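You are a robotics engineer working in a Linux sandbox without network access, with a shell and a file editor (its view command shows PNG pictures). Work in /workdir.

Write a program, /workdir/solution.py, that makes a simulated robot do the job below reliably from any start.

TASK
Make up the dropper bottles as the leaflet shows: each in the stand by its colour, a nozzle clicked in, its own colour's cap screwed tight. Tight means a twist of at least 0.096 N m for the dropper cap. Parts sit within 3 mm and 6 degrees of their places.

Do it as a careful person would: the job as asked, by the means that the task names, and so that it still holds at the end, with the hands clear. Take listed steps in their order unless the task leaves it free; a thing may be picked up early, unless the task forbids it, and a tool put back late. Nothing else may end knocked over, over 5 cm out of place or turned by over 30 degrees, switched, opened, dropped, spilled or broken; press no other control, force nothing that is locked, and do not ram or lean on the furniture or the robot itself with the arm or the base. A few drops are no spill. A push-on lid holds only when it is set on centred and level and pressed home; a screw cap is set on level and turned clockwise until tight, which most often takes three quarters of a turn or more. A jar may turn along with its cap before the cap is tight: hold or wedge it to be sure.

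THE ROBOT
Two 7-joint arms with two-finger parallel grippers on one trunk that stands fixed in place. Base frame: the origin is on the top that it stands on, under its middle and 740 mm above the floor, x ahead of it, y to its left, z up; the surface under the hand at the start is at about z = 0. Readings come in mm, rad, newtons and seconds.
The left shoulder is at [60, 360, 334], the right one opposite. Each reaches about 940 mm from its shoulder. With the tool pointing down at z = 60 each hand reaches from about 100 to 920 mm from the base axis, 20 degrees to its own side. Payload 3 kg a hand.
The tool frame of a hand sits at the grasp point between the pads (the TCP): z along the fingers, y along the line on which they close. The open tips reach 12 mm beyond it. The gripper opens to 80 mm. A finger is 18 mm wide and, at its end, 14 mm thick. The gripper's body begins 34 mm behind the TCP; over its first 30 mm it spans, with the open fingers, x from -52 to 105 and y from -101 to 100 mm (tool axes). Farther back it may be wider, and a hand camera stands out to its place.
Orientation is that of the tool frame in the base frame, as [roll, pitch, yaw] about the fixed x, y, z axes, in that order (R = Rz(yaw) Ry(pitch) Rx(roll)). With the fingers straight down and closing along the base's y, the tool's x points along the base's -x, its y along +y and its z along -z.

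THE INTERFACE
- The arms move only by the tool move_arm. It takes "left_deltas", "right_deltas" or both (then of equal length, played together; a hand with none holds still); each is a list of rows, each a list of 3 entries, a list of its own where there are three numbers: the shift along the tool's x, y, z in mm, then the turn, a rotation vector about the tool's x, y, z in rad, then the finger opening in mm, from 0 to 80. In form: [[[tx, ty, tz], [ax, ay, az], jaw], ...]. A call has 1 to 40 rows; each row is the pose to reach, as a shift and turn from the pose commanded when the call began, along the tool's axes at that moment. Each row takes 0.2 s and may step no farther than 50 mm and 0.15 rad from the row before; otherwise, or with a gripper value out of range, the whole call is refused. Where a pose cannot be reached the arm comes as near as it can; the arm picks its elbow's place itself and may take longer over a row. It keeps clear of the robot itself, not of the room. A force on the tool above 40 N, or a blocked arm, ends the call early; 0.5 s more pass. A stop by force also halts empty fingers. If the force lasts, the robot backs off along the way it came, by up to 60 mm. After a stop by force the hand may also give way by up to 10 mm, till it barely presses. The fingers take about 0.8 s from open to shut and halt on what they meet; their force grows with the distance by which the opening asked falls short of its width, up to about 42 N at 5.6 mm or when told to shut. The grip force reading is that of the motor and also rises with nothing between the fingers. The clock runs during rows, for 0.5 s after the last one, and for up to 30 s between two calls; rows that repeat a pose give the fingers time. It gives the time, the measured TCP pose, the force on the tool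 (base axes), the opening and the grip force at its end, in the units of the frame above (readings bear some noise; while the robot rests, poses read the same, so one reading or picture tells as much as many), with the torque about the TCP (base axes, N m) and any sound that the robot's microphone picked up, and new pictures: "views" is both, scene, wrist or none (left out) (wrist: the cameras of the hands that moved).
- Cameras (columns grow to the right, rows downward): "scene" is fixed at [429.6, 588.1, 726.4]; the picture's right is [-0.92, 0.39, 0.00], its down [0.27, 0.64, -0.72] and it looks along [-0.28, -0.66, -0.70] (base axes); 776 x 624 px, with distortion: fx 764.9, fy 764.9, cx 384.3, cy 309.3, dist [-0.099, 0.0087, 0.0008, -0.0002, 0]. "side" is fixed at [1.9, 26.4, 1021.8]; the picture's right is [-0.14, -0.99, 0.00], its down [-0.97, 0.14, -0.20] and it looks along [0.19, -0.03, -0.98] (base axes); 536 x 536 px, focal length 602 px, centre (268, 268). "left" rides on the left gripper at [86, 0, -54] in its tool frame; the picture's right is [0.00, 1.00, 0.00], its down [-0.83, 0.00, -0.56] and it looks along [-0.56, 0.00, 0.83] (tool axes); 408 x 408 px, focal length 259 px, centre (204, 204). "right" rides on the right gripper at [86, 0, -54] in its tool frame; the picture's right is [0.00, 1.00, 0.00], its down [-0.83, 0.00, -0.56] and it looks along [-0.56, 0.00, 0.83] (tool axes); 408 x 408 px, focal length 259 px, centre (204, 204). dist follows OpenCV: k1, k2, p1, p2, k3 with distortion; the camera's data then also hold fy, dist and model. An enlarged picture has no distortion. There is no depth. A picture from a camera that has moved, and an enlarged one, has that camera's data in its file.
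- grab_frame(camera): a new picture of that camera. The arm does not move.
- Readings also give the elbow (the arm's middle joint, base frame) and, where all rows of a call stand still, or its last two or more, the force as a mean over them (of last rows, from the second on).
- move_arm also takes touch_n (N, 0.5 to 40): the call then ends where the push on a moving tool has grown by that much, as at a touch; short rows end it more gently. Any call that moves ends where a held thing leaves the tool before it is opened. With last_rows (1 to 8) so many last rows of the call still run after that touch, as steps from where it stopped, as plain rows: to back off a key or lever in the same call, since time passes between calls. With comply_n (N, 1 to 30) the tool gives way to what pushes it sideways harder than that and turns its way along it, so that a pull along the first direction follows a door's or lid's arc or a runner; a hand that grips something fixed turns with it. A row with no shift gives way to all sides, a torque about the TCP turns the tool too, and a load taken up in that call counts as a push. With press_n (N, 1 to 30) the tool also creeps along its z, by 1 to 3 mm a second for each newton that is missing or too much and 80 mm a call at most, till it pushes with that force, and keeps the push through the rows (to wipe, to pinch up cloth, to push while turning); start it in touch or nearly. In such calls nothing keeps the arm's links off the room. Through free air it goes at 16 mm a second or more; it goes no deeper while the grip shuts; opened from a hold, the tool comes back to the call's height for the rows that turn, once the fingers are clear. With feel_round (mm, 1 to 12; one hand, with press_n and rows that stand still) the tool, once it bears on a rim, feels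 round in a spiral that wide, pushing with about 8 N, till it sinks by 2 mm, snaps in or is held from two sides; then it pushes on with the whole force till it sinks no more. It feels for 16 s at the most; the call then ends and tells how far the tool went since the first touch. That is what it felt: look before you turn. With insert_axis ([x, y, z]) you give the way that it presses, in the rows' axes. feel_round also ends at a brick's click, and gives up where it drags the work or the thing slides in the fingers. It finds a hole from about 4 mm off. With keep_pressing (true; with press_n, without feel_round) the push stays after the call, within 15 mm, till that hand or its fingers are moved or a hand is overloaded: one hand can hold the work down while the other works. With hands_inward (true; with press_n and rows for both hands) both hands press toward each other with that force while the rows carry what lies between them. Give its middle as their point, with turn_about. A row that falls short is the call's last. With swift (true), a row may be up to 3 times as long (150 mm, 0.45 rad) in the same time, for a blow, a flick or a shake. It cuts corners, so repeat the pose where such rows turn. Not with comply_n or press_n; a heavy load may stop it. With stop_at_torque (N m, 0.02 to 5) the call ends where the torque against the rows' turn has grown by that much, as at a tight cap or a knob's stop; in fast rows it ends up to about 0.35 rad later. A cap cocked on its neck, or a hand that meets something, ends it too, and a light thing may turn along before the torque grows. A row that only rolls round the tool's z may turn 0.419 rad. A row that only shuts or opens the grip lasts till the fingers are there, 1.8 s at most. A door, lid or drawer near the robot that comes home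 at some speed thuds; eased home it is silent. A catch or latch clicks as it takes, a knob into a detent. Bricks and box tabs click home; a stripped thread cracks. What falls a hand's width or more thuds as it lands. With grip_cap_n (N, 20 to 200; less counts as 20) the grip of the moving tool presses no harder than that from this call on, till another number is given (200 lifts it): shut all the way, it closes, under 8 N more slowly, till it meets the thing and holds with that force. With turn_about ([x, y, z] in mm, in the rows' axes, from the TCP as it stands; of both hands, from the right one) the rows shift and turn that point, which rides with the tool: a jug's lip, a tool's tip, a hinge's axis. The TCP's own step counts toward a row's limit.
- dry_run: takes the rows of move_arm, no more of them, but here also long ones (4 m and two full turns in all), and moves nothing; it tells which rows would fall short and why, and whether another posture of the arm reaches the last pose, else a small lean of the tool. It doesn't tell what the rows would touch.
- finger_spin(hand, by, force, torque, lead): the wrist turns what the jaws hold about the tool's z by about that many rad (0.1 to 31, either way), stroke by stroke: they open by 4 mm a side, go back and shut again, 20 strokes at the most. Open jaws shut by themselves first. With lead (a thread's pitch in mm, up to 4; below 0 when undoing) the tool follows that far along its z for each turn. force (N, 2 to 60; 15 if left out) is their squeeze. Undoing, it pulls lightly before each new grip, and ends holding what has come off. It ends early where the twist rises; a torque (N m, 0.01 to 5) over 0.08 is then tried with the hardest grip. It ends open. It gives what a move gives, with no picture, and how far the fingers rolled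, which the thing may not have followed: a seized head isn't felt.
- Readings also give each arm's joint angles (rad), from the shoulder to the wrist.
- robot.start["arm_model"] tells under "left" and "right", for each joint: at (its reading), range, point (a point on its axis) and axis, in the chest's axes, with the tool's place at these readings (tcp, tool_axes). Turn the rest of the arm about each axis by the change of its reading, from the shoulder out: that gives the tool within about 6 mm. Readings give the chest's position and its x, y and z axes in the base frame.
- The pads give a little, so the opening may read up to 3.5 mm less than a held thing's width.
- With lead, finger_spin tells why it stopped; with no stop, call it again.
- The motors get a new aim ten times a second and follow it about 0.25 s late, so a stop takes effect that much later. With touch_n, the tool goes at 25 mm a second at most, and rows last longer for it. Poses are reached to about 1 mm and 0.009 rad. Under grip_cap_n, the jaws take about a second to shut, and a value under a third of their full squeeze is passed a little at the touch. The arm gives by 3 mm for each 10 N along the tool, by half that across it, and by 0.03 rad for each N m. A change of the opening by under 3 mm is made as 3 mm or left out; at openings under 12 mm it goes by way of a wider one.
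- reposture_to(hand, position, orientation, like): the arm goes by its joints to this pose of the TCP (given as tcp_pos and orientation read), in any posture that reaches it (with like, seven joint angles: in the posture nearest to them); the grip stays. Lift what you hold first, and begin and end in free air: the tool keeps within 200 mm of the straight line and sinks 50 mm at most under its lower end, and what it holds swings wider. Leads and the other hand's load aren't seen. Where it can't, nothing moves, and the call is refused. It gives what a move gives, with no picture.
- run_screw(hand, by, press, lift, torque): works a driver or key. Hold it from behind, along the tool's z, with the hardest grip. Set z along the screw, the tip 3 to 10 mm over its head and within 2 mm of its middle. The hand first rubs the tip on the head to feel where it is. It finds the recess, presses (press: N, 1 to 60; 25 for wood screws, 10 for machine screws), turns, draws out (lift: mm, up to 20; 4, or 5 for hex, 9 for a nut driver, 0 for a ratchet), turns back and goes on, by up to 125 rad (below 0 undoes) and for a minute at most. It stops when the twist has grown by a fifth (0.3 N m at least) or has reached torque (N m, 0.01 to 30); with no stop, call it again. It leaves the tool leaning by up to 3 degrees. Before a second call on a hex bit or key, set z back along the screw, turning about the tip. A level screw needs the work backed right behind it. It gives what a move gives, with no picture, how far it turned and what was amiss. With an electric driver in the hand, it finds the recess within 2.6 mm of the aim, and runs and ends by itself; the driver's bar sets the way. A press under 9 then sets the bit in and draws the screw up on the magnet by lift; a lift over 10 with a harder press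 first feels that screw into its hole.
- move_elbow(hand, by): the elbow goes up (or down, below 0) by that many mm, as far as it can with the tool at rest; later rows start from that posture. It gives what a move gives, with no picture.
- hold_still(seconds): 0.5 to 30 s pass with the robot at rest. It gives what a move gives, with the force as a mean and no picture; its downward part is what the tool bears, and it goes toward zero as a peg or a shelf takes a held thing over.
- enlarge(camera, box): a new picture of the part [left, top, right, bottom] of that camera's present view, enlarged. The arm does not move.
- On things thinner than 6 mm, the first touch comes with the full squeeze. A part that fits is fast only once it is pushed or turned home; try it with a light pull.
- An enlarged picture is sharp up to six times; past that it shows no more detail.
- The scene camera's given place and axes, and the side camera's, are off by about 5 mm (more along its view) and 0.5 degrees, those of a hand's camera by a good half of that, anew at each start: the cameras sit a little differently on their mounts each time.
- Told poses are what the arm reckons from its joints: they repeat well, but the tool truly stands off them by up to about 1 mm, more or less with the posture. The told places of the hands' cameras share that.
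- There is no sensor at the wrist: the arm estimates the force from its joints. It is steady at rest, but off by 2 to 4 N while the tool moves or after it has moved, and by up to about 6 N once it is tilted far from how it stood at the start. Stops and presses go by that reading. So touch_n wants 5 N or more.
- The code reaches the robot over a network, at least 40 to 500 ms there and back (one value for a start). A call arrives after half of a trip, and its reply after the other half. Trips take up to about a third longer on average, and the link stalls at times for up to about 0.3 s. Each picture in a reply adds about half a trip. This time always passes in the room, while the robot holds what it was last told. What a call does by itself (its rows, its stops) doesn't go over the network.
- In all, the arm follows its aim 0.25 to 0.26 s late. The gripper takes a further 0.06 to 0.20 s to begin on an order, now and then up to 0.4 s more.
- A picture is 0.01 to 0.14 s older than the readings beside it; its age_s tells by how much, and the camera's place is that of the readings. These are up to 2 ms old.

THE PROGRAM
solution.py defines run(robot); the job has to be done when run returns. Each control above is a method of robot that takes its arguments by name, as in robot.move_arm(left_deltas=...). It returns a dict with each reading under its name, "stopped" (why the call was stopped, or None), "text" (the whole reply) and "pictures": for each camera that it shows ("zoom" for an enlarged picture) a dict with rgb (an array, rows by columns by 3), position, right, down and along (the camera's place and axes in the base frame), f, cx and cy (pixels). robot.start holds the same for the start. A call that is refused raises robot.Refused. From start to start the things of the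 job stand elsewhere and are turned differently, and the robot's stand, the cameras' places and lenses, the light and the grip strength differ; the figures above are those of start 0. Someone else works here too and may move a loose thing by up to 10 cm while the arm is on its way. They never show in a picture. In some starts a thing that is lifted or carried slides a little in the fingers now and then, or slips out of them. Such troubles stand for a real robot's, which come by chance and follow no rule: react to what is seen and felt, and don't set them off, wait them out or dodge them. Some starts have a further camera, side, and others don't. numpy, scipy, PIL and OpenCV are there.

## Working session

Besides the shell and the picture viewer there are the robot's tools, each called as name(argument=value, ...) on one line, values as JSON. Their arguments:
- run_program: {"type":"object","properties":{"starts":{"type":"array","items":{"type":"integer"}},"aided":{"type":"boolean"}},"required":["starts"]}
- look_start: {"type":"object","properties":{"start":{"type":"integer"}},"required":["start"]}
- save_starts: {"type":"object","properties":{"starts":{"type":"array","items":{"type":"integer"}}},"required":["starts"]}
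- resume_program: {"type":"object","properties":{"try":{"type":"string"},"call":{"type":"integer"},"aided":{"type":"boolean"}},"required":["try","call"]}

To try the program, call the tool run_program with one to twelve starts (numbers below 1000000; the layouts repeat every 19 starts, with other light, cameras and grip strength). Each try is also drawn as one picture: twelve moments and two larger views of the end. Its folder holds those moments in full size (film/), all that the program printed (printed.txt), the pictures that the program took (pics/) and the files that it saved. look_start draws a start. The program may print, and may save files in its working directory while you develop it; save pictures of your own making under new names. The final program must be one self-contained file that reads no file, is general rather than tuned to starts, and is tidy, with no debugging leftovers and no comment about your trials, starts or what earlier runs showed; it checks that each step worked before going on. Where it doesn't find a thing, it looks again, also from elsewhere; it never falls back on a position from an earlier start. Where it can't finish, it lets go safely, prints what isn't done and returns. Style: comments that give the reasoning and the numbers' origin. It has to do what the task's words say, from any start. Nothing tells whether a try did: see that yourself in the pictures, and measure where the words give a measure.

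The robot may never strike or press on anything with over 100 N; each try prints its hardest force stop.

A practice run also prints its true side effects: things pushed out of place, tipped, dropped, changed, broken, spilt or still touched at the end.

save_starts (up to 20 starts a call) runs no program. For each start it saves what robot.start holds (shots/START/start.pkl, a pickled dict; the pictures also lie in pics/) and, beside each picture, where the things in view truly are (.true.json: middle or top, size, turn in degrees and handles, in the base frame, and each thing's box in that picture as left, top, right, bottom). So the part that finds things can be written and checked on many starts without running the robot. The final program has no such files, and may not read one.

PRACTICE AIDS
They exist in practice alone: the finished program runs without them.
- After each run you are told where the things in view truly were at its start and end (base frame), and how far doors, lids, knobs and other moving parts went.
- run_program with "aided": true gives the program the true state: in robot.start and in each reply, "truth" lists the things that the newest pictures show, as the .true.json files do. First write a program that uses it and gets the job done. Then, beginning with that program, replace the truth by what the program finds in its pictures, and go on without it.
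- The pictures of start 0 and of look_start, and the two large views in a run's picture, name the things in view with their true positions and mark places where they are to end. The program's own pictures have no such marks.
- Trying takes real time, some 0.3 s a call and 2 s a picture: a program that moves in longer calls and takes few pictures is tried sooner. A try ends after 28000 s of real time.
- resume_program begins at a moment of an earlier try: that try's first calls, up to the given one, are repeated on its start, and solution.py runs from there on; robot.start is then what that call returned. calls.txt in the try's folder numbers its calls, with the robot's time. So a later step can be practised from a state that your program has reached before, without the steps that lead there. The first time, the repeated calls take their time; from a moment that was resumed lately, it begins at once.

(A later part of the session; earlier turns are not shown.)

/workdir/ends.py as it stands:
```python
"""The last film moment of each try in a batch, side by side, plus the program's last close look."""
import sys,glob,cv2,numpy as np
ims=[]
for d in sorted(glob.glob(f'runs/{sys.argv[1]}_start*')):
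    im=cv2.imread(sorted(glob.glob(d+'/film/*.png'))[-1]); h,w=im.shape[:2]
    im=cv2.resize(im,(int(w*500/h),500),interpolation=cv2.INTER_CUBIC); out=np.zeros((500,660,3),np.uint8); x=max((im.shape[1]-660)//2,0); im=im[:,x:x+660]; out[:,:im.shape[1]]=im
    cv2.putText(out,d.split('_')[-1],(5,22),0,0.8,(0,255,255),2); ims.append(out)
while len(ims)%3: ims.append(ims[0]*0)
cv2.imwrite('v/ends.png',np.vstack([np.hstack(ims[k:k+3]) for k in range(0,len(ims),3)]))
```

```bash
cd /workdir; python ends.py 068; cat src/p0_head.py; sed -n 19,311p src/p3_vision.py
```

```text
"""Make up three dropper bottles: bottles into the stand, nozzles clicked in, caps screwed tight.

Lengths are in mm, angles in rad, forces in N. A pose is a 4 x 4 matrix in the base frame.
"""
import contextlib
import copy
import itertools
from collections import Counter, namedtuple

import cv2
import numpy as np
from scipy.optimize import least_squares
from scipy.spatial.transform import Rotation


class Trouble(Exception):
    """A step did not work; the caller may look again and retry."""


class Changed(Trouble):
    """The plan will not do, but nothing on the table has been disturbed."""


class Stopped(Trouble):
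    """An arm has met something."""


def first(entry):
    return entry[0]
    def depth(self, points):
        return (points - self.eye) @ self.camera[:3, 2]

    def project(self, points):
        local = (points - self.eye) @ self.camera[:3, :3]
        return self.centre + self.focal * local[..., :2] / np.maximum(local[..., 2:], 1)

    def scale(self, point):
        """Pixels a mm at that point."""
        return self.focal / max(self.depth(point), 1)

    def ray(self, pixels):
        flat = (np.asarray(pixels, float) - self.centre) / self.focal
        return np.concatenate([flat, np.ones_like(flat[..., :1])], -1) @ self.camera[:3, :3].T

    def on_level(self, pixels, height):
        ray = self.ray(pixels)
        return self.eye + ray * (height - self.eye[2]) / np.minimum(ray[..., 2:], -1e-3)

    def hull(self, points):
        pixels = self.project(points)
        order = cv2.convexHull(pixels.astype(np.float32), returnPoints=False).ravel()
        return order, pixels[order]

    def shows(self, pixels, margin=2):
        """Which pixels lie in the picture and are not behind a finger."""
        seen = ((pixels > margin) & (pixels < self.size - 1 - margin)).all(-1)
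        for cover in self.covers:
            seen &= outside(cover, pixels) > margin
        return seen

    def hidden(self, points, blocks):
        """Which points have a block between them and the camera."""
        steps = np.geomspace(1.5, 150, 30)
        toward = self.eye - points
        rays = points[:, None] + steps[:, None] * (toward / np.linalg.norm(toward, axis=1)[:, None])[:, None]
        middle = rays.mean(0)
        width = np.linalg.norm(rays[:, 0] - middle[0], axis=1).max()
        hidden = np.zeros(len(points), bool)
        for block in blocks:
            near = block.distance(middle) < width
            if near.any():
                hidden |= (block.distance(rays[:, near]) < -0.3).any(1)
        return hidden

    def likeness(self, colour):
        """From 0 to 1, how much each pixel looks like that colour; 'any' is all but the table's."""
        if colour not in self.maps:
            light, green, warm = cv2.split(self.channels)
            light, green, warm = light - np.median(light), (green - self.table[0]) / 5, warm - self.table[1]
            # Sun and shade change the table's green by 0.02 and its warm by 0.2; each ramp begins there or beyond.
            if colour == 'red':
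                found = ramp(-green, 0.2, 0.4) * ramp(warm, 0.5, 0.9)
            elif colour == 'yellow':
                found = ramp(green, 0.05, 0.2) * ramp(warm, 0.7, 1.2)
            elif colour == 'blue':
                found = ramp(-warm, 0.5, 0.9)
            elif colour == 'wood':
                found = ramp(warm, 0.35, 0.6) * ramp(-np.abs(green + 0.05), -0.25, -0.15)
            elif colour == 'bright':    # white has the hue of the grey stand, but is brighter by 0.3
                found = self.likeness('white') * ramp(light, -0.4, 0.5)
            elif colour == 'white':
                found = (ramp(-green, 0.015, 0.07) * ramp(-np.abs(warm), -0.65, -0.45) * ramp(green, -0.35, -0.25)
                         * ramp(light, -1.2, -0.8))
            else:
                found = np.maximum(ramp(-green, 0.015, 0.07), ramp(np.abs(warm), 0.35, 0.6))
            self.maps[colour] = cv2.convertScaleAbs(found, alpha=255)      # as bytes, to spare memory
        return self.maps[colour] * np.float32(1 / 255)


def ramp(values, low, high):
    return np.clip((values - low) / (high - low), 0, 1).astype(np.float32)


def sample(image, pixels):
    pixels = np.asarray(pixels, np.float32)
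    if pixels.ndim == 2:
        return sample(image, pixels[None])[0]
    return cv2.remap(image, pixels[..., 0], pixels[..., 1], cv2.INTER_LINEAR, borderMode=cv2.BORDER_REPLICATE)


def sides(hull):
    edges = np.roll(hull, -1, 0) - hull
    lengths = np.linalg.norm(edges, axis=1) + 1e-9
    return edges, lengths, np.c_[edges[:, 1], -edges[:, 0]] / lengths[:, None]


def outside(hull, pixels):
    """How far pixels lie outside a convex polygon (below 0: inside)."""
    _, lengths, normals = sides(hull)
    real = lengths > 1e-3
    return (pixels @ normals[real].T - (hull * normals).sum(1)[real]).max(-1)


def outline(view, shape, place, blocks=()):
    """Points of the shape's visible outline: in its own frame, as pixels, and the outward normals."""
    spacing = max(1.5, shape.radius * view.scale(carry(place, shape.middle)) / 25)
    pieces = shape.pieces + shape.marks
    hulls = [view.hull(carry(place, piece)) for piece in pieces]
    found = []
    for k, (order, hull) in enumerate(hulls):
        edges, lengths, normals = sides(hull)
        ends = np.cumsum(lengths)
        along = np.arange(spacing / 2, ends[-1], spacing)
        side = np.searchsorted(ends, along)
        share = (1 - (ends[side] - along) / lengths[side])[:, None]
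        points = pieces[k][order[side]] * (1 - share) + pieces[k][np.roll(order, -1)[side]] * share
        pixels = hull[side] + edges[side] * share
        seen = view.shows(pixels)
        for m, (_, other) in enumerate(hulls):
            if m != k and k < len(shape.pieces):
                seen &= outside(other, pixels) > 0.5
        found.append(np.c_[points, pixels, normals[side]][seen])
    found = np.vstack(found)
    if len(found):
        found = found[~view.hidden(carry(place, found[:, :3]), blocks)]
    return found[:, :3], found[:, 3:5], found[:, 5:]


def find_edges(image, pixels, normals, reach):
    """Offset along each normal to the strongest edge within reach, and that edge's slope.

    In a picture of one channel only edges from dark to bright count.
    """
    steps = np.arange(-reach - 1, reach + 1.01, 0.5)
    profile = sample(image, pixels[:, None] + normals[:, None] * steps[:, None])
    slope = profile[:, 2:] - profile[:, :-2]
    if slope.ndim == 3:
        slope = np.linalg.norm(slope, axis=2)
    steps = steps[1:-1]
    best = np.argmax((slope * (1 - 0.4 * (steps / reach) ** 2))[:, 1:-1], 1) + 1
    before, peak, after = (slope[np.arange(len(best)), best + k] for k in (-1, 0, 1))
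    vertex = np.clip(0.5 * (before - after) / np.minimum(before - 2 * peak + after, -1e-9), -1, 1)
    return steps[best] + 0.5 * vertex, peak


FLAT = (30, 30, 0, 0, 0, 1)     # spreads for a thing that rests on a level: x, y and its turn about z
EDGE = 0.05                     # the least slope a pixel of a true edge; grain stays below it


def fit(views, shape, place, spread=FLAT, reach=3., blocks=(), axes=np.eye(3)):
    """Move a shape until its outline lies on the edges in all views.

    spread tells how far it may be off in shift and turn along axes; reach is the first search range in mm.
    What the blocks hide is left out. Gives the pose and the share of the outline that has an edge under it.
    """
    basis = np.kron(np.eye(2), axes) * np.array(spread, float)
    moved = np.zeros(6)
    for share in (1, 0.6, 0.35, 0.2, 0.12):
        matches = []
        for view in views:
            points, pixels, normals = outline(view, shape, place, blocks)
            if len(points):
                scale = view.scale(carry(place, shape.middle))
                span = max(reach * share * scale, 2)
                offsets, slopes = find_edges(view.channels, pixels, normals, span)
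                matches.append((view, points, pixels + offsets[:, None] * normals, normals,
                                np.minimum(slopes / (2 * EDGE), 1), scale, span))
        for _ in range(3):
            pivot = carry(place, shape.middle)
            normal, pull = np.eye(6), -moved
            for view, points, edges, normals, trust, scale, span in matches:
                points = carry(place, points)
                pixels = view.project(points)
                misses = ((edges - pixels) * normals).sum(1)
                slant = ((pixels - view.centre) * normals).sum(1) / view.focal
                pushes = np.c_[normals, -slant] @ view.camera[:3, :3].T * (view.focal / view.depth(points))[:, None]
                rows = np.c_[pushes, np.cross(points - pivot, pushes)] @ basis
                # Cauchy weights drop stray edges. Neighbours err alike, so a point counts as good to 0.4 mm only.
                weights = trust / (1 + (misses / (0.3 * span)) ** 2) / (1 + (0.4 * scale) ** 2)
                normal = normal + rows.T @ (rows * weights[:, None])
                pull = pull + rows.T @ (weights * misses)
            step = np.linalg.solve(normal, pull)
            moved = moved + step
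            step = basis @ step
            place = shift(*pivot + step[:3]) @ turn(step[3:]) @ shift(*-pivot) @ place
    return place, support(views, shape, place, blocks)


def support(views, shape, place, blocks=()):
    """The share of the outline that has an edge within a third of a mm (a pixel at least)."""
    hits = [np.zeros(0)]
    for view in views:
        _, pixels, normals = outline(view, shape, place, blocks)
        if len(pixels):
            near = max(view.scale(carry(place, shape.middle)) / 3, 1)
            offsets, slopes = find_edges(view.channels, pixels, normals, 2.5 * near)
            hits.append((np.abs(offsets) < near) & (slopes > EDGE))
    hits = np.concatenate(hits)
    return hits.sum() / max(len(hits), 30)


def sweep(view, likeness, shape, places, radius):
    """Slide each pose's silhouette over a likeness map, up to radius mm; the best matches come first.

    The score is the correlation of the map with the silhouette against a band round it.
    """
    middle = carry(places[0], shape.middle)
    grain = shape.radius / 22                     # mm a cell: fine enough to show a flange or a corner
    zoom = 1 / (grain * view.scale(middle))
    half, span = 36, int(radius / grain) + 1
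    spot = view.project(middle)
    if zoom < 0.7:
        likeness = cv2.GaussianBlur(likeness, (0, 0), 0.4 / zoom)
    grid = np.stack(np.meshgrid(*[np.arange(-half - span, half + span + 1)] * 2), -1)
    patch = sample(likeness, spot + grid / zoom) * view.shows(spot + grid / zoom, 0).astype(np.float32)
    matches = []
    for place in places:
        centre = carry(place, shape.middle)
        inner = np.zeros((2 * half + 1,) * 2, np.uint8)
        for piece in shape.pieces + shape.marks:
            cells = (view.hull(carry(place, piece))[1] - view.project(centre)) * zoom + half
            cv2.fillConvexPoly(inner, np.round(cells * 16).astype(np.int32), 1, shift=4)
        both = cv2.dilate(inner, cv2.getStructuringElement(cv2.MORPH_ELLIPSE, (9, 9))).astype(np.float32)
        share, window = inner.sum() / both.sum(), both / both.sum()
        mean, square, cross = (cv2.matchTemplate(image, kernel.astype(np.float32), cv2.TM_CCORR) for image, kernel in
                               ((patch, window), (patch ** 2, window), (patch, (inner - share) * window)))
        scores = cross / np.sqrt(share * (1 - share) * (np.maximum(square - mean ** 2, 0) + 0.01))
        _, best, _, cell = cv2.minMaxLoc(scores)
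        there = view.on_level(spot + (np.array(cell) - span) / zoom, centre[2])
        matches.append((best, shift(*there - centre) @ place))
    return sorted(matches, key=first, reverse=True)


# ---------------------------------------------------------------- the hand's camera

# Where the camera is meant to sit in the tool frame; its true seat is some mm off, most along its view.
MOUNT = aimed((86.3, 0, -54.1), (-0.5622, 0, 0.8270), Y)


def finger_lines(opening):
    """Edges of both fingers as points in the tool frame, each with the direction from dark to bright."""
    lines = []
    for side in (-1, 1):
        for start, end, toward in (((8.87, 9.36, -4.5), (8.87, 9.36, 7.5), Y),    # black pad to white finger
                                   ((7.5, 7.96, -5.79), (-3, 7.96, -5.79), Y),    # the same behind the pad
                                   ((7.4, 3, 10.87), (7.4, 7, 10.97), Z),         # the pad's tip
                                   ((8.52, 2, -5.11), (8.52, 7.5, -5.11), Z)):    # the pad's heel
            mirror = np.array([1, side, 1])
            lines.append(((np.linspace(start, end, 12) + (0, opening / 2, 0)) * mirror, toward * mirror))
    return lines


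def calibrate(shots):
    """The camera's true seat, from enlarged pictures of the fingers: (picture, opening) pairs."""
    greys = [cv2.GaussianBlur(np.sqrt(picture['rgb'].astype(np.float32).mean(2)), (0, 0), 0.8) for picture, _ in shots]
    views = [View(picture, MOUNT) for picture, _ in shots]

    def lines_in(view, opening, margin):
        for k, (points, toward) in enumerate(finger_lines(opening)):
            pixels = view.project(points)
            if view.shows(pixels, margin).all():
                normal = unit((pixels[-1] - pixels[0])[::-1] * (1, -1))
                yield k, points, pixels, normal * np.sign(normal @ (view.project(points[0] + toward) - pixels[0]))

    # Coarse: of all seats on a grid, the one that has most contrast across the lines.
    seats = corners(*[np.arange(-9, 9.1, 0.75)] * 3) * (1, 1, 2) @ MOUNT[:3, :3].T
    contrast = np.zeros(len(seats))
    for view, grey, (_, opening) in zip(views, greys, shots):
        soft = cv2.GaussianBlur(grey, (0, 0), 4)
        for _, points, _, normal in lines_in(view, opening, -20):
            pixels = view.project(points[::3] - seats[:, None])
            contrast += np.minimum(sample(soft, pixels + 5 * normal) - sample(soft, pixels - 5 * normal), 4).sum(1)

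    def seat(errors):
        return shift(*MOUNT[:3, 3] + errors[:3]) @ turn(errors[3:6]) @ shift(*-MOUNT[:3, 3]) @ MOUNT

    def openings(errors):
        for view, (_, opening) in zip(views, shots):
            view.camera = seat(errors)
            view.eye = view.camera[:3, 3]
        return [opening + errors[6 + (opening > 40)] for _, opening in shots]

    # Fine: shift, turn and the error of the two openings, each held by how far it is likely to be off.
    errors = np.r_[seats[contrast.argmax()], np.zeros(5)]
    likely = np.array([4, 3, 4, 0.004, 0.004, 0.004, 0.15, 0.15])
    for reach in (14, 7, 4):
        edges = []
        for n, (view, grey, opening) in enumerate(zip(views, greys, openings(errors))):
            for k, _, pixels, normal in lines_in(view, opening, 4):
                offsets, _ = find_edges(grey, pixels, np.tile(normal, (len(pixels), 1)), reach)
                edges.append((n, k, pixels @ normal + offsets, normal))

        def misses(errors):
            lines = [finger_lines(opening) for opening in openings(errors)]
            return np.concatenate([(views[n].project(lines[n][k][0]) @ normal - found) * 1000 / views[n].focal
                                   for n, k, found, normal in edges] + [errors / likely])    # in tenths of a mm

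        result = least_squares(misses, errors, loss='soft_l1', x_scale=likely, max_nfev=20)
        errors = result.x
    if np.median(np.abs(result.fun)) > 1:
        raise Trouble('the fingers do not show clearly enough to calibrate the camera')
    return seat(errors)
```

View /workdir/v/ends.png

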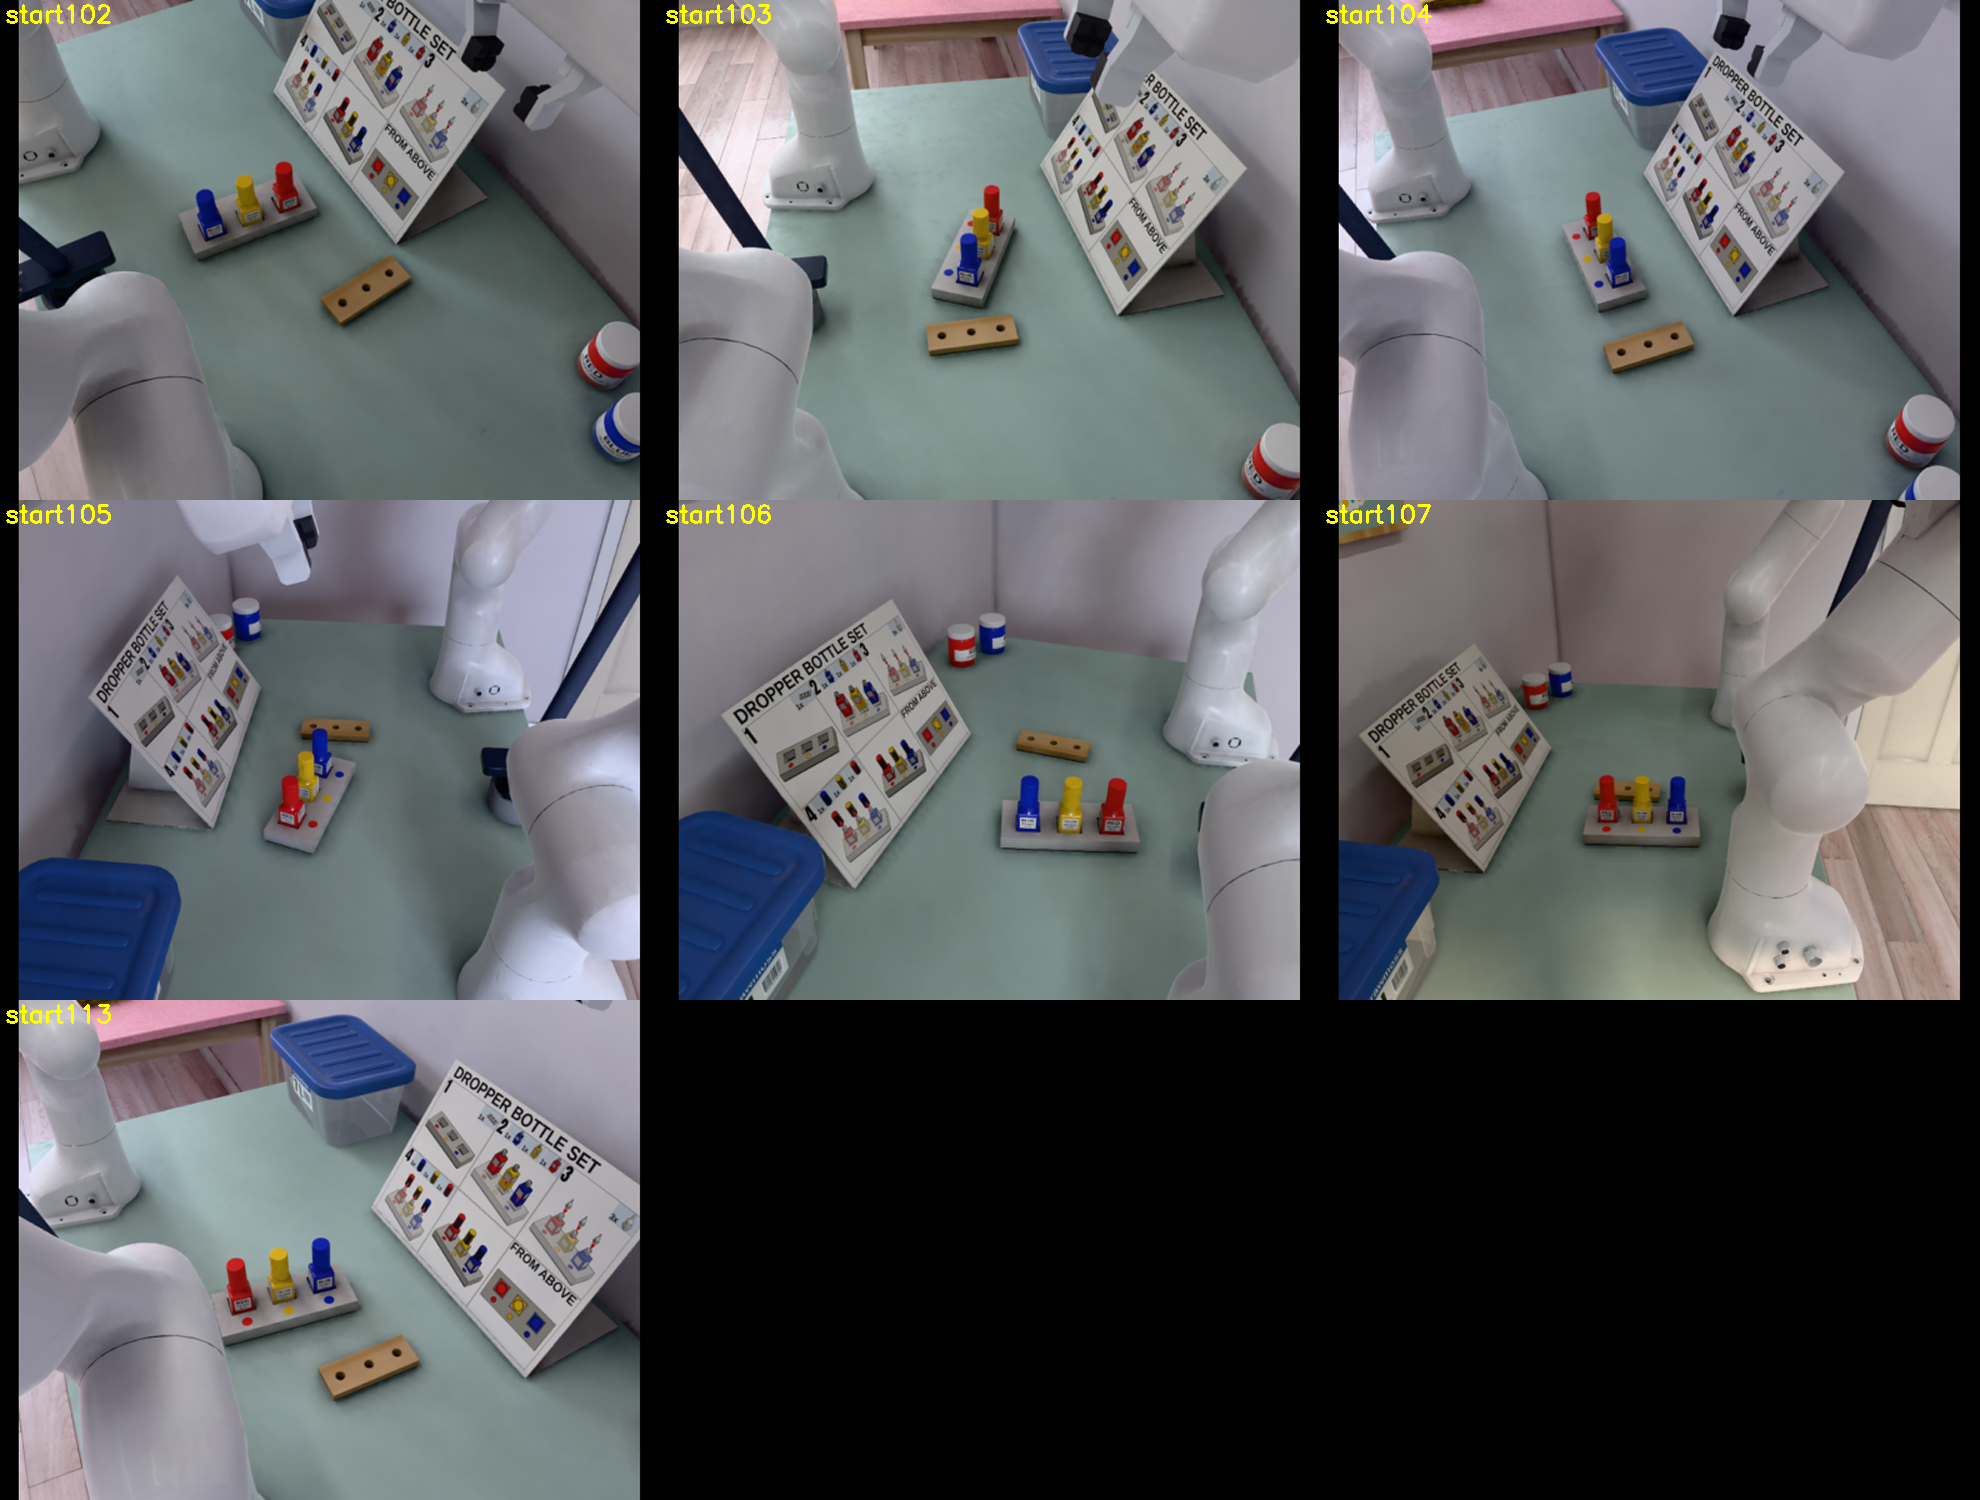

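```bash
cd /workdir && md5sum solution.py && wc -l solution.py && ls runs | tail -25 && ls runs/068_start103
```

```text
eac897d836b251eb90c22b31c40eebeb  solution.py
2210 solution.py
062_start44
063_start44
064_start40
064_start44
065_start40
065_start44
066_start89
066_start90
066_start91
066_start92
066_start93
066_start95
067_start100
067_start101
067_start96
067_start97
067_start98
067_start99
068_start102
068_start103
068_start104
068_start105
068_start106
068_start107
068_start113
calls.txt
film
film.png
pics
printed.txt
solution.py
```

```bash
cd /workdir && for s in 103 104 105; do echo "=== $s"; cat runs/068_start$s/printed.txt | cut -c1-220 | head -80; done
```

```text
=== 103
the blue bottle has slid in the right hand; planning anew
the right arm was stopped: stopped in row 3 (right hand): the force on the tool changed by as much as was asked; the commanded pose now lies on the row's line, as far along as the tool got; looking again
All three bottles are made up.
=== 104
the yellow bottle slipped out of the right hand; looking again
the right hand did not get hold of the nozzle; looking again
the yellow cap does not stand free between the fingers; looking again
the right arm fell short by 9 mm and 0.17 rad; looking again
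All three bottles are made up.
=== 105
the right arm was stopped: stopped in row 2 (right hand): the force on the tool changed by as much as was asked; the commanded pose now lies on the row's line, as far along as the tool got; looking again
All three bottles are made up.
```

```bash
cd /workdir && for s in 103 105; do echo "=== $s"; wc -l runs/068_start$s/calls.txt; grep -n -i -E "stop" runs/068_start$s/calls.txt | cut -c1-300 | head -40; done; head -20 runs/068_start103/calls.txt | cut -c1-300
```

```text
=== 103
1112 runs/068_start103/calls.txt
=== 105
1071 runs/068_start105/calls.txt
1 1.9 s move_arm
2 4.3 s reposture_to
3 5.9 s move_arm
4 8.2 s reposture_to
5 10.0 s reposture_to
6 11.7 s move_arm
7 13.0 s hold_still
8 13.3 s enlarge
9 15.1 s move_arm
10 16.5 s hold_still
11 16.8 s enlarge
12 17.3 s enlarge
13 18.8 s move_arm
14 20.1 s hold_still
15 20.4 s grab_frame
16 20.9 s enlarge
17 21.4 s enlarge
18 21.9 s enlarge
19 22.5 s enlarge
20 23.0 s enlarge
```

```bash
cd /workdir && grep -n "touch_n" solution.py | head -30; grep -n "was stopped" solution.py
```

```text
1863:            arm.move(goal @ shift(z=-back), 20, touch_n=TOUCH)
1873:        arm.settle(goal @ shift(z=-10), touch_n=TOUCH)
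1874:        arm.settle(goal, touch_n=TOUCH)
1899:        stopped = arm.play(arm.line(shift(z=-depth) @ goal, stride), touch_n=8)['stopped']
1976:            taker.move(giver.held.place @ hold @ shift(z=-back), 20, touch_n=TOUCH)
1979:        taker.settle(giver.held.place @ hold @ shift(z=-10), touch_n=TOUCH)
1980:        taker.settle(giver.held.place @ hold, touch_n=TOUCH)
2006:            arm.settle(shift(z=ENTRY[kind]) @ goal, touch_n=TOUCH)
2081:            arm.settle(aimed(place[:3, 3] + Z * TOP_GRASP['cap'][0], -Z, across), touch_n=TOUCH)
2164:                arm.settle(shift(z=place[2, 3] - seat[2, 3]) @ seat @ spin @ hold, touch_n=TOUCH)
785:                raise Stopped(f'the {self.name} arm was stopped: {reply["stopped"]}')
810:            raise Stopped(f'the {self.name} hand was stopped as it rolled')
840:            raise Stopped(f'the {self.name} arm was stopped: {reply["stopped"]}')
```

```bash
cd /workdir && sed -n 1835,2210p solution.py
```

```text
            emptied.stage = table.stage | dict.fromkeys(chosen, 0)
            if ways := self.ways(part, ANY, emptied):
                break
        else:
            return False
        for colour in chosen:
            bottle, table.stage[colour] = Thing('bottle', table.seat('bottle', colour), colour), 0
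            table.parts.append(bottle)
            self.pending.add(colour)    # if it slips, it may drop back into its pocket
            if not self.relocate(bottle, hand_blocks(ways[0].grasp.on(part), ways[0].grasp.opening)):
                table.parts.remove(bottle)
                table.stage[colour] = 1
                return False
        return bool(chosen)

    # ------------------------------------------------------------ handling parts

    def take(self, part, way):
        """Go in along the fingers and look three times on the way; grip the part and lift it."""
        arm, grasp, views = way.arm, way.grasp, []
        goal = grasp.on(part)
        self.failures += [goal] * 2     # struck off again: one when the hand is there, one when the part is lifted
        self.park(self.other(arm))
        self.travel(arm, way.joints)
        arm.grip(grasp.opening)
        arm.exit = arm.tool
        self.measure_fixtures(arm, part)
        for back in (STANDOFF, 45, 16):
            arm.move(goal @ shift(z=-back), 20, touch_n=TOUCH)
            views.append(arm.look(part.middle, part.shape.radius + 5 + back / 10))
            self.measure_resting(part, views)
            alike = [option for option in grasps(part, [grasp.use]) if abs(option.opening - arm.jaw) < 1.5
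                     and abs(option.rake - grasp.rake) < 3 and turned_by(option.on(part), goal) < 0.15]
            ways = ways_to_take(arm, part, alike, self.table.blocks(part) + self.idle(arm))
            if not ways:
                raise Changed(f'the {part} cannot be taken as planned')
            grasp = min(ways, key=first).grasp
            goal = grasp.on(part)
        arm.settle(goal @ shift(z=-10), touch_n=TOUCH)
        arm.settle(goal, touch_n=TOUCH)
        self.failures.pop()
        self.close(arm, part, grasp.width if grasp.use in DIRECT else None)
        self.table.parts.remove(part)
        arm.load, arm.exit = (as_set_down(part, grasp), grasp.hold), shift(z=LIFT) @ goal
        arm.withdraw()
        arm.rest()
        self.failures.pop()

    def close(self, arm, part, width):
        """Grip a part. The pads give, so the opening reads up to 3.5 mm less than its width."""
        opening = arm.jaw
        arm.grip(0, GRIP)
        if arm.opening < 4 or (width and not width - 3.5 < arm.opening < width + 1.5):
            arm.grip(opening)
            raise Trouble(f'the {arm.name} hand did not get hold of the {part}')

    def release(self, arm):
        arm.load = None
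        arm.grip(arm.opening + 10)

    def lower(self, arm, goal):
        """Lower the load until it touches, to 3 mm under the goal if the fingers can. Gives the height left."""
        depth = np.clip(placed([goal], finger_points(arm.opening))[..., 2].min() - SKIM, 0, 3)
        stride = max(2.5, (arm.tool[2, 3] - goal[2, 3]) / 30)       # slowly, since a stop comes a quarter second late
        stopped = arm.play(arm.line(shift(z=-depth) @ goal, stride), touch_n=8)['stopped']
        arm.rest()
        if not stopped and arm.tool[2, 3] > goal[2, 3] + 6:     # more than it gives without feeling a touch
            raise Changed(f'the {arm.name} arm does not get down')
        if not stopped:     # take the push out, or the hand would sink once it opens
            arm.play([shift(z=max(arm.tool[2, 3] - goal[2, 3] + depth, 0)) @ arm.tool])
        return arm.tool[2, 3] - goal[2, 3]

    def is_handy(self, part, table):
        """Whether a part can be put in with ease from where it rests, or be set upright if it is a lying bottle."""
        if part.kind == 'bottle' and part.axis[2] < 0.9:
            return any(way.cost < 8 for way in self.ways(part, ['fit'], table))
        plan = self.direct(part, table)
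        return plan and plan[0] < (9 if part.kind == 'bottle' else 6)

    def good_places(self, arm, load, opening, others, needed):
        """Handy places for a load, each with the posture over it.

        They are clear of the other loose parts, and of the blocks that mark room needed for something else.
        """
        part, hold = load
        later = self.table.filled(part.kind)
        later.parts = others
        places = ways_to_put(arm, part, hold, opening, later.blocks() + self.idle(arm) + list(needed))
        for place, joints in itertools.islice(places, 48):
            if self.is_handy(part.at(place).laid_flat() if part.leans else part.at(place), later):
                yield place, joints

    def relocate(self, part, needed=()):
        """Move a part to a good place. False if there is no way to."""
        others = [other for other in self.table.parts if other is not part]
        for uses in (['fit'], ['move']) if part.kind == 'bottle' else [ANY]:    # a bottle is best set upright at once
            ways = self.ways(part, uses, self.table)
            # Ways of nearly the same cost are nearly alike, so each arm's first, ninth and seventeenth are tried.
            chosen = [way for arm in self.arms for way in [way for way in ways if way.arm is arm][:17:8]]
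            for way in sorted(chosen, key=first):
                load = as_set_down(part, way.grasp), way.grasp.hold
                if any(self.good_places(way.arm, load, way.grasp.width + 12, others, needed)):
                    self.take(part, way)
                    self.put_down(way.arm, needed)
                    return True
        return False

    def put_down(self, arm, needed=()):
        """Set the load down, and look where it has come to rest."""
        part, hold = arm.load
        self.park(self.other(arm))
        good = self.good_places(arm, arm.load, arm.opening + 12, self.table.parts, needed)
        free = ways_to_put(arm, part, hold, arm.opening + 12, self.table.blocks() + self.idle(arm))
        for place, joints in itertools.chain(itertools.islice(good, 12), itertools.islice(free, 24)):
            with contextlib.suppress(Changed):      # no way leads there
                self.travel(arm, joints)
                left = self.lower(arm, place @ hold)
                break
        else:       # it is set down on whatever is under it, and is not to be taken in the same way again
            place = shift(z=-arm.held.lowest) @ arm.held.place
            self.failures += [place @ hold] * 2
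            left = self.lower(arm, place @ hold)
        place = shift(z=max(left, 0)) @ place
        self.release(arm)
        arm.exit = arm.tool @ shift(z=-STANDOFF)
        arm.withdraw()
        part = part.at(place)
        self.table.parts.append(part)
        self.measure_resting(part, [arm.look(part.middle, part.shape.radius + 30)], 25)

    def hand_over(self, giver, colour):
        """The other hand takes the load by its top, again with three looks on the way in. Gives that hand."""
        taker, part = self.other(giver), giver.load[0]
        near = giver.tool[:3, 3], self.table.seat(part.kind, colour)[:3, 3]
        giving, taking, hold = meeting(giver, taker, near, self.table.blocks())
        width, views = TOP_GRASP[part.kind][1], []
        self.travel(giver, giving)
        taker.grip(width + 12)
        self.travel(taker, taking)
        taker.exit = taker.tool
        for back in (STANDOFF, 45, 16):
            taker.move(giver.held.place @ hold @ shift(z=-back), 20, touch_n=TOUCH)
            views.append(taker.look(giver.held.middle, part.shape.radius + 5 + back / 10))
            giver.load = part, inverse(self.measure_held(giver, views)) @ giver.tool
        taker.settle(giver.held.place @ hold @ shift(z=-10), touch_n=TOUCH)
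        taker.settle(giver.held.place @ hold, touch_n=TOUCH)
        self.close(taker, part, width)
        taker.load = giver.held.set_upright(), hold
        self.release(giver)
        for arm in (taker, giver):
            arm.exit = arm.tool @ shift(z=-60)
        taker.withdraw()
        giver.withdraw()
        self.park(giver)
        return taker

    # ------------------------------------------------------------ putting parts in

    def put_in(self, arm, colour):
        part, planned = arm.load
        kind = part.kind
        self.pending.add(colour)
        cost, spin, joints = self.seating(arm, kind, planned, colour)
        if not np.isfinite(cost):
            raise Trouble(f'the {arm.name} arm cannot bring the {part} to its seat')
        self.travel(arm, joints)
        for _ in range(3):
            seat = self.measure_seat(arm, kind, colour)
            arm.load = part, self.check_hold(arm, planned)
            goal = seat @ spin @ arm.load[1]
            arm.exit = shift(z=HOVER[kind]) @ goal
            arm.settle(shift(z=ENTRY[kind]) @ goal, touch_n=TOUCH)
            if kind == 'nozzle':    # pressed askew, it would be forced out of the fingers
                self.check_hold(arm, planned)
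                entered = self.press(arm)
            else:                   # a cap comes to rest on its thread, 8 mm over its seat
                entered = self.insert(arm, shift(z=8 * (kind == 'cap')) @ goal)
            if entered:
                self.release(arm)
                self.finish(arm, kind, colour, seat)
                return
            arm.withdraw()
        raise Trouble(f'the {part} does not go in')

    def insert(self, arm, goal):
        """Lower a bottle or a cap, on past the push by which the lead-in centres it. False if it has not entered.

        A cap has 0.6 mm of play round the nozzle's flange, which is about what the arm errs by. If it stays there,
        5 mm high, it is lifted and tried a little aside; dragged across, it would only tip the bottle.
        """
        for angle in np.arange(6) * 0.8 * np.pi:
            left, aim = np.inf, shift(*0.9 * heading(angle) * (angle > 0)) @ goal
            arm.move(shift(z=arm.tool[2, 3] - goal[2, 3] + 3 * (angle > 0)) @ aim)
            for _ in range(4):
                before, left = left, self.lower(arm, aim)
                if left < 3.5:
                    return True
                if left > before - 1:
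                    break
        return False

    def press(self, arm):
        """Push a nozzle down in steps of 2 mm, with the fingertips on its flange. False if it has not entered.

        It snaps in from 3 mm over its seat. On the neck's rim it stays a plug's length high, 7 mm, and does not sink
        as the push grows; in the lead-in it has begun to sink by 23 N. The arm tells height to 2 mm.
        """
        idle, arm.sounds, touched = arm.force[2], '', -np.inf
        for _ in range(30):
            stopped = arm.play([shift(z=-2) @ arm.tool])['stopped']
            arm.rest()
            push, height = arm.force[2] - idle, arm.tool[2, 3] - TIP - FLANGE_HEIGHT - MOUTH
            touched = max(touched, height) if push > TOUCH else touched
            home = 'snap' in arm.sounds or height < 1
            entered = home or height < np.clip(touched - 1.5, 5, 6.5)
            if stopped or push > (20 if home else 45 if entered else 23):
                break
        arm.play([shift(z=GIVE * max(push, 0)) @ arm.tool])
        if entered and not home and height > 2.5:
            self.release(arm)
            raise Trouble('the nozzle does not click in')
        return entered

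    def screw(self, arm, colour, seat):
        """Screw a cap on, stroke by stroke. Gives its pose once it is tight, all the way down and clear of the pads."""
        blocks = self.table.blocks(colour) + self.idle(arm)
        tight, peels, turned, lowest = False, 0, 0., np.inf
        for _ in range(30):
            arm.grip(CAP_CLEAR)
            place = self.look_at_cap(arm, colour)
            if place is None:
                if peels == 6:
                    raise Trouble(f'the {colour} cap does not stand free between the fingers')
                tight, peels = False, peels + 1
                self.peel(arm, peels, blocks)
                continue
            height = place[2, 3] - seat[2, 3]
            if tight and height < 1.2:
                return place
            if height < lowest - 0.8:
                turned, lowest = 0., height
            elif turned > 4 * np.pi:    # a thread takes within one turn
                break
            back = free_roll(arm, blocks)[0]
            across = (arm.tool @ turn(-Z * back))[:3, 0]
            arm.roll(-back)
            arm.settle(aimed(place[:3, 3] + Z * TOP_GRASP['cap'][0], -Z, across), touch_n=TOUCH)
            self.close(arm, 'cap', 2 * CAP_RADIUS)
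            span = free_roll(arm, blocks)[1]
            # The height is good to half a mm, which is 1 rad of the thread.
            tight, turned = self.twist(arm, span, 2 * np.pi * height / THREAD_PITCH - 1), turned + span
        arm.grip(CAP_CLEAR)
        raise Trouble(f'the {colour} cap does not go down on its thread')

    def twist(self, arm, span, free):
        """Turn the cap by span at most, slowly after the free angle. True if the twist stops it twice at one angle.

        The square pocket keeps the bottle from turning; pressing down keeps the stand from turning.
        A stop takes effect a quarter of a second late, and a single one may be a jerk of the joints.
        """
        start, centre, stop, done, firm, tight = arm.joints[6], arm.tool[:2, 3], -1., 0., False, False
        for _ in range(16):
            stride, end = (0.2, min(free, span)) if done < min(free, span) - 0.2 else (0.03, span)
            count = min(int((end - done) / stride), 37)
            if count < 1:
                break
            if stride < 0.2 and not firm and done > free - 0.2:
                arm.grip(0, FIRM_GRIP)
                firm = True
            rolls = np.r_[0, 0, 0, np.arange(1, count + 1) * stride]
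            stopped = arm.step([turn(Z * roll) for roll in rolls], stop_at_torque=TWIST,
                               press_n=16 if firm else 8)['stopped']
            before, done = done, arm.chain.sense * (arm.joints[6] - start)
            if stopped and 'torque grew' in stopped:
                tight, stop = done - stop < 0.12, done
                if tight:
                    break
            elif stopped or done - before < rolls[-1] / 2:
                break
        # Take the push out, and set the bottle upright again: the hand gives way a little at each stop.
        arm.play([shift(*centre - arm.tool[:2, 3], GIVE * max(arm.force[2], 0)) @ arm.tool])
        return tight

    def peel(self, arm, attempt, blocks):
        """Free a pad on which the cap has caught: press the bottle into its pocket and shear sideways.

        The bottle tips by 7 mm before it bears on the pocket; the rest of the way builds up 15 to 25 N.
        A quarter turn of the open fingers then sets it upright again.
        """
        tool, slide = arm.tool, (17 if attempt < 3 else 21) * (-1) ** attempt
        way = np.vstack([np.linspace(start, end, count + 1)[1:] for start, end, count in (
            ((0, 0, 0), (0, 0, 8), 3), ((0, 0, 8), (slide, 0, 8), 10), ((slide, 0, 8), (0, 0, 0), 5))])
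        if arm.step([shift(*point) for point in way])['stopped']:
            arm.move(tool, 4)
        back = min(free_roll(arm, blocks)[0], np.pi / 2)
        arm.roll(-back)
        arm.roll(back)

    def finish(self, arm, kind, colour, seat):
        """With the open hand round a part on its seat: finish the step, draw back and see that the part is home."""
        if kind == 'cap':
            seat = shift(*self.screw(arm, colour, seat)[:2, 3] - seat[:2, 3]) @ seat
        arm.withdraw()
        place = self.look_at_seat(arm, kind, colour, seat, 1.5 if kind == 'bottle' else 0.7, 4)
        # The hand has felt it go home. The look, which tells height to 4 mm only, is for whether it has stayed there.
        if place is None or place[2, 3] - seat[2, 3] > 5.5:
            raise Trouble(f'the {colour} {kind} is not home')
        self.table.stage[colour] += 1
        self.pending.remove(colour)

    def resume(self, colour):
        """After trouble, a part that is not on the table may be on its seat: look, and finish it there."""
        kind = STEPS[self.table.stage[colour]]
        tint = None if kind == 'nozzle' else colour
        if (kind, tint) not in self.table.missing():
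            self.pending.remove(colour)
            return
        hold, (_, width), seat = top_hold(kind), TOP_GRASP[kind], self.table.seat(kind, colour)
        cost, spin, joints, arm = min(((*self.seating(arm, kind, hold, colour), arm) for arm in self.arms), key=first)
        if not np.isfinite(cost):
            raise Trouble(f'neither arm reaches the seat of the {colour} {kind}')
        arm.grip(width + 14)
        self.travel(arm, joints)
        place = self.look_at_seat(arm, kind, colour, seat, 2, 16, kind != 'bottle')
        if place is not None and angle_between(place[:3, 2], Z) > 0.12:     # cocked: it has to come off again
            self.table.parts.append(Thing(kind, place, tint, leans=True))
        elif place is not None:
            seat, arm.exit = shift(*place[:2, 3] - seat[:2, 3]) @ seat, arm.tool
            if kind != 'bottle':
                arm.settle(shift(z=place[2, 3] - seat[2, 3]) @ seat @ spin @ hold, touch_n=TOUCH)
            if kind == 'nozzle':
                self.close(arm, kind, width)
                entered = self.press(arm)
                self.release(arm)
                if not entered:
                    raise Trouble(f'the nozzle on the {colour} bottle does not go in')
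            self.finish(arm, kind, colour, seat)
        self.park(arm)

    def work(self):
        self.clear()
        self.survey()
        changes = 0
        for _ in range(24):     # nine parts, some of them moved first
            if not self.table.wanted():
                return
            try:
                self.advance()
            except Changed as change:
                changes += 1
                if changes > 4:
                    raise
                print(f'{change}; planning anew')
                self.clear()
        raise Trouble('the work does not get on')


def run(robot):
    """Work until all is done, or until eight attempts in a row have not got one part further."""
    job = Job(robot)
    setbacks = Trouble, robot.Refused, ValueError, cv2.error    # the last two: a picture with nothing to fit to
    attempts = Counter()        # by the number of parts that are left
    while job.table.wanted() and attempts[len(job.table.wanted())] < 8:
        attempts[len(job.table.wanted())] += 1
        try:
            job.work()
        except setbacks as setback:
            print(f'{setback}; looking again')
    for _ in range(3):
        try:
            job.clear()
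            break
        except setbacks as setback:
            print(setback)
    left = [f'{colour} {kind}' for colour in COLOURS for kind in job.table.due(colour)]
    print('Not done: ' + ', '.join(left) if left else 'All three bottles are made up.')
```

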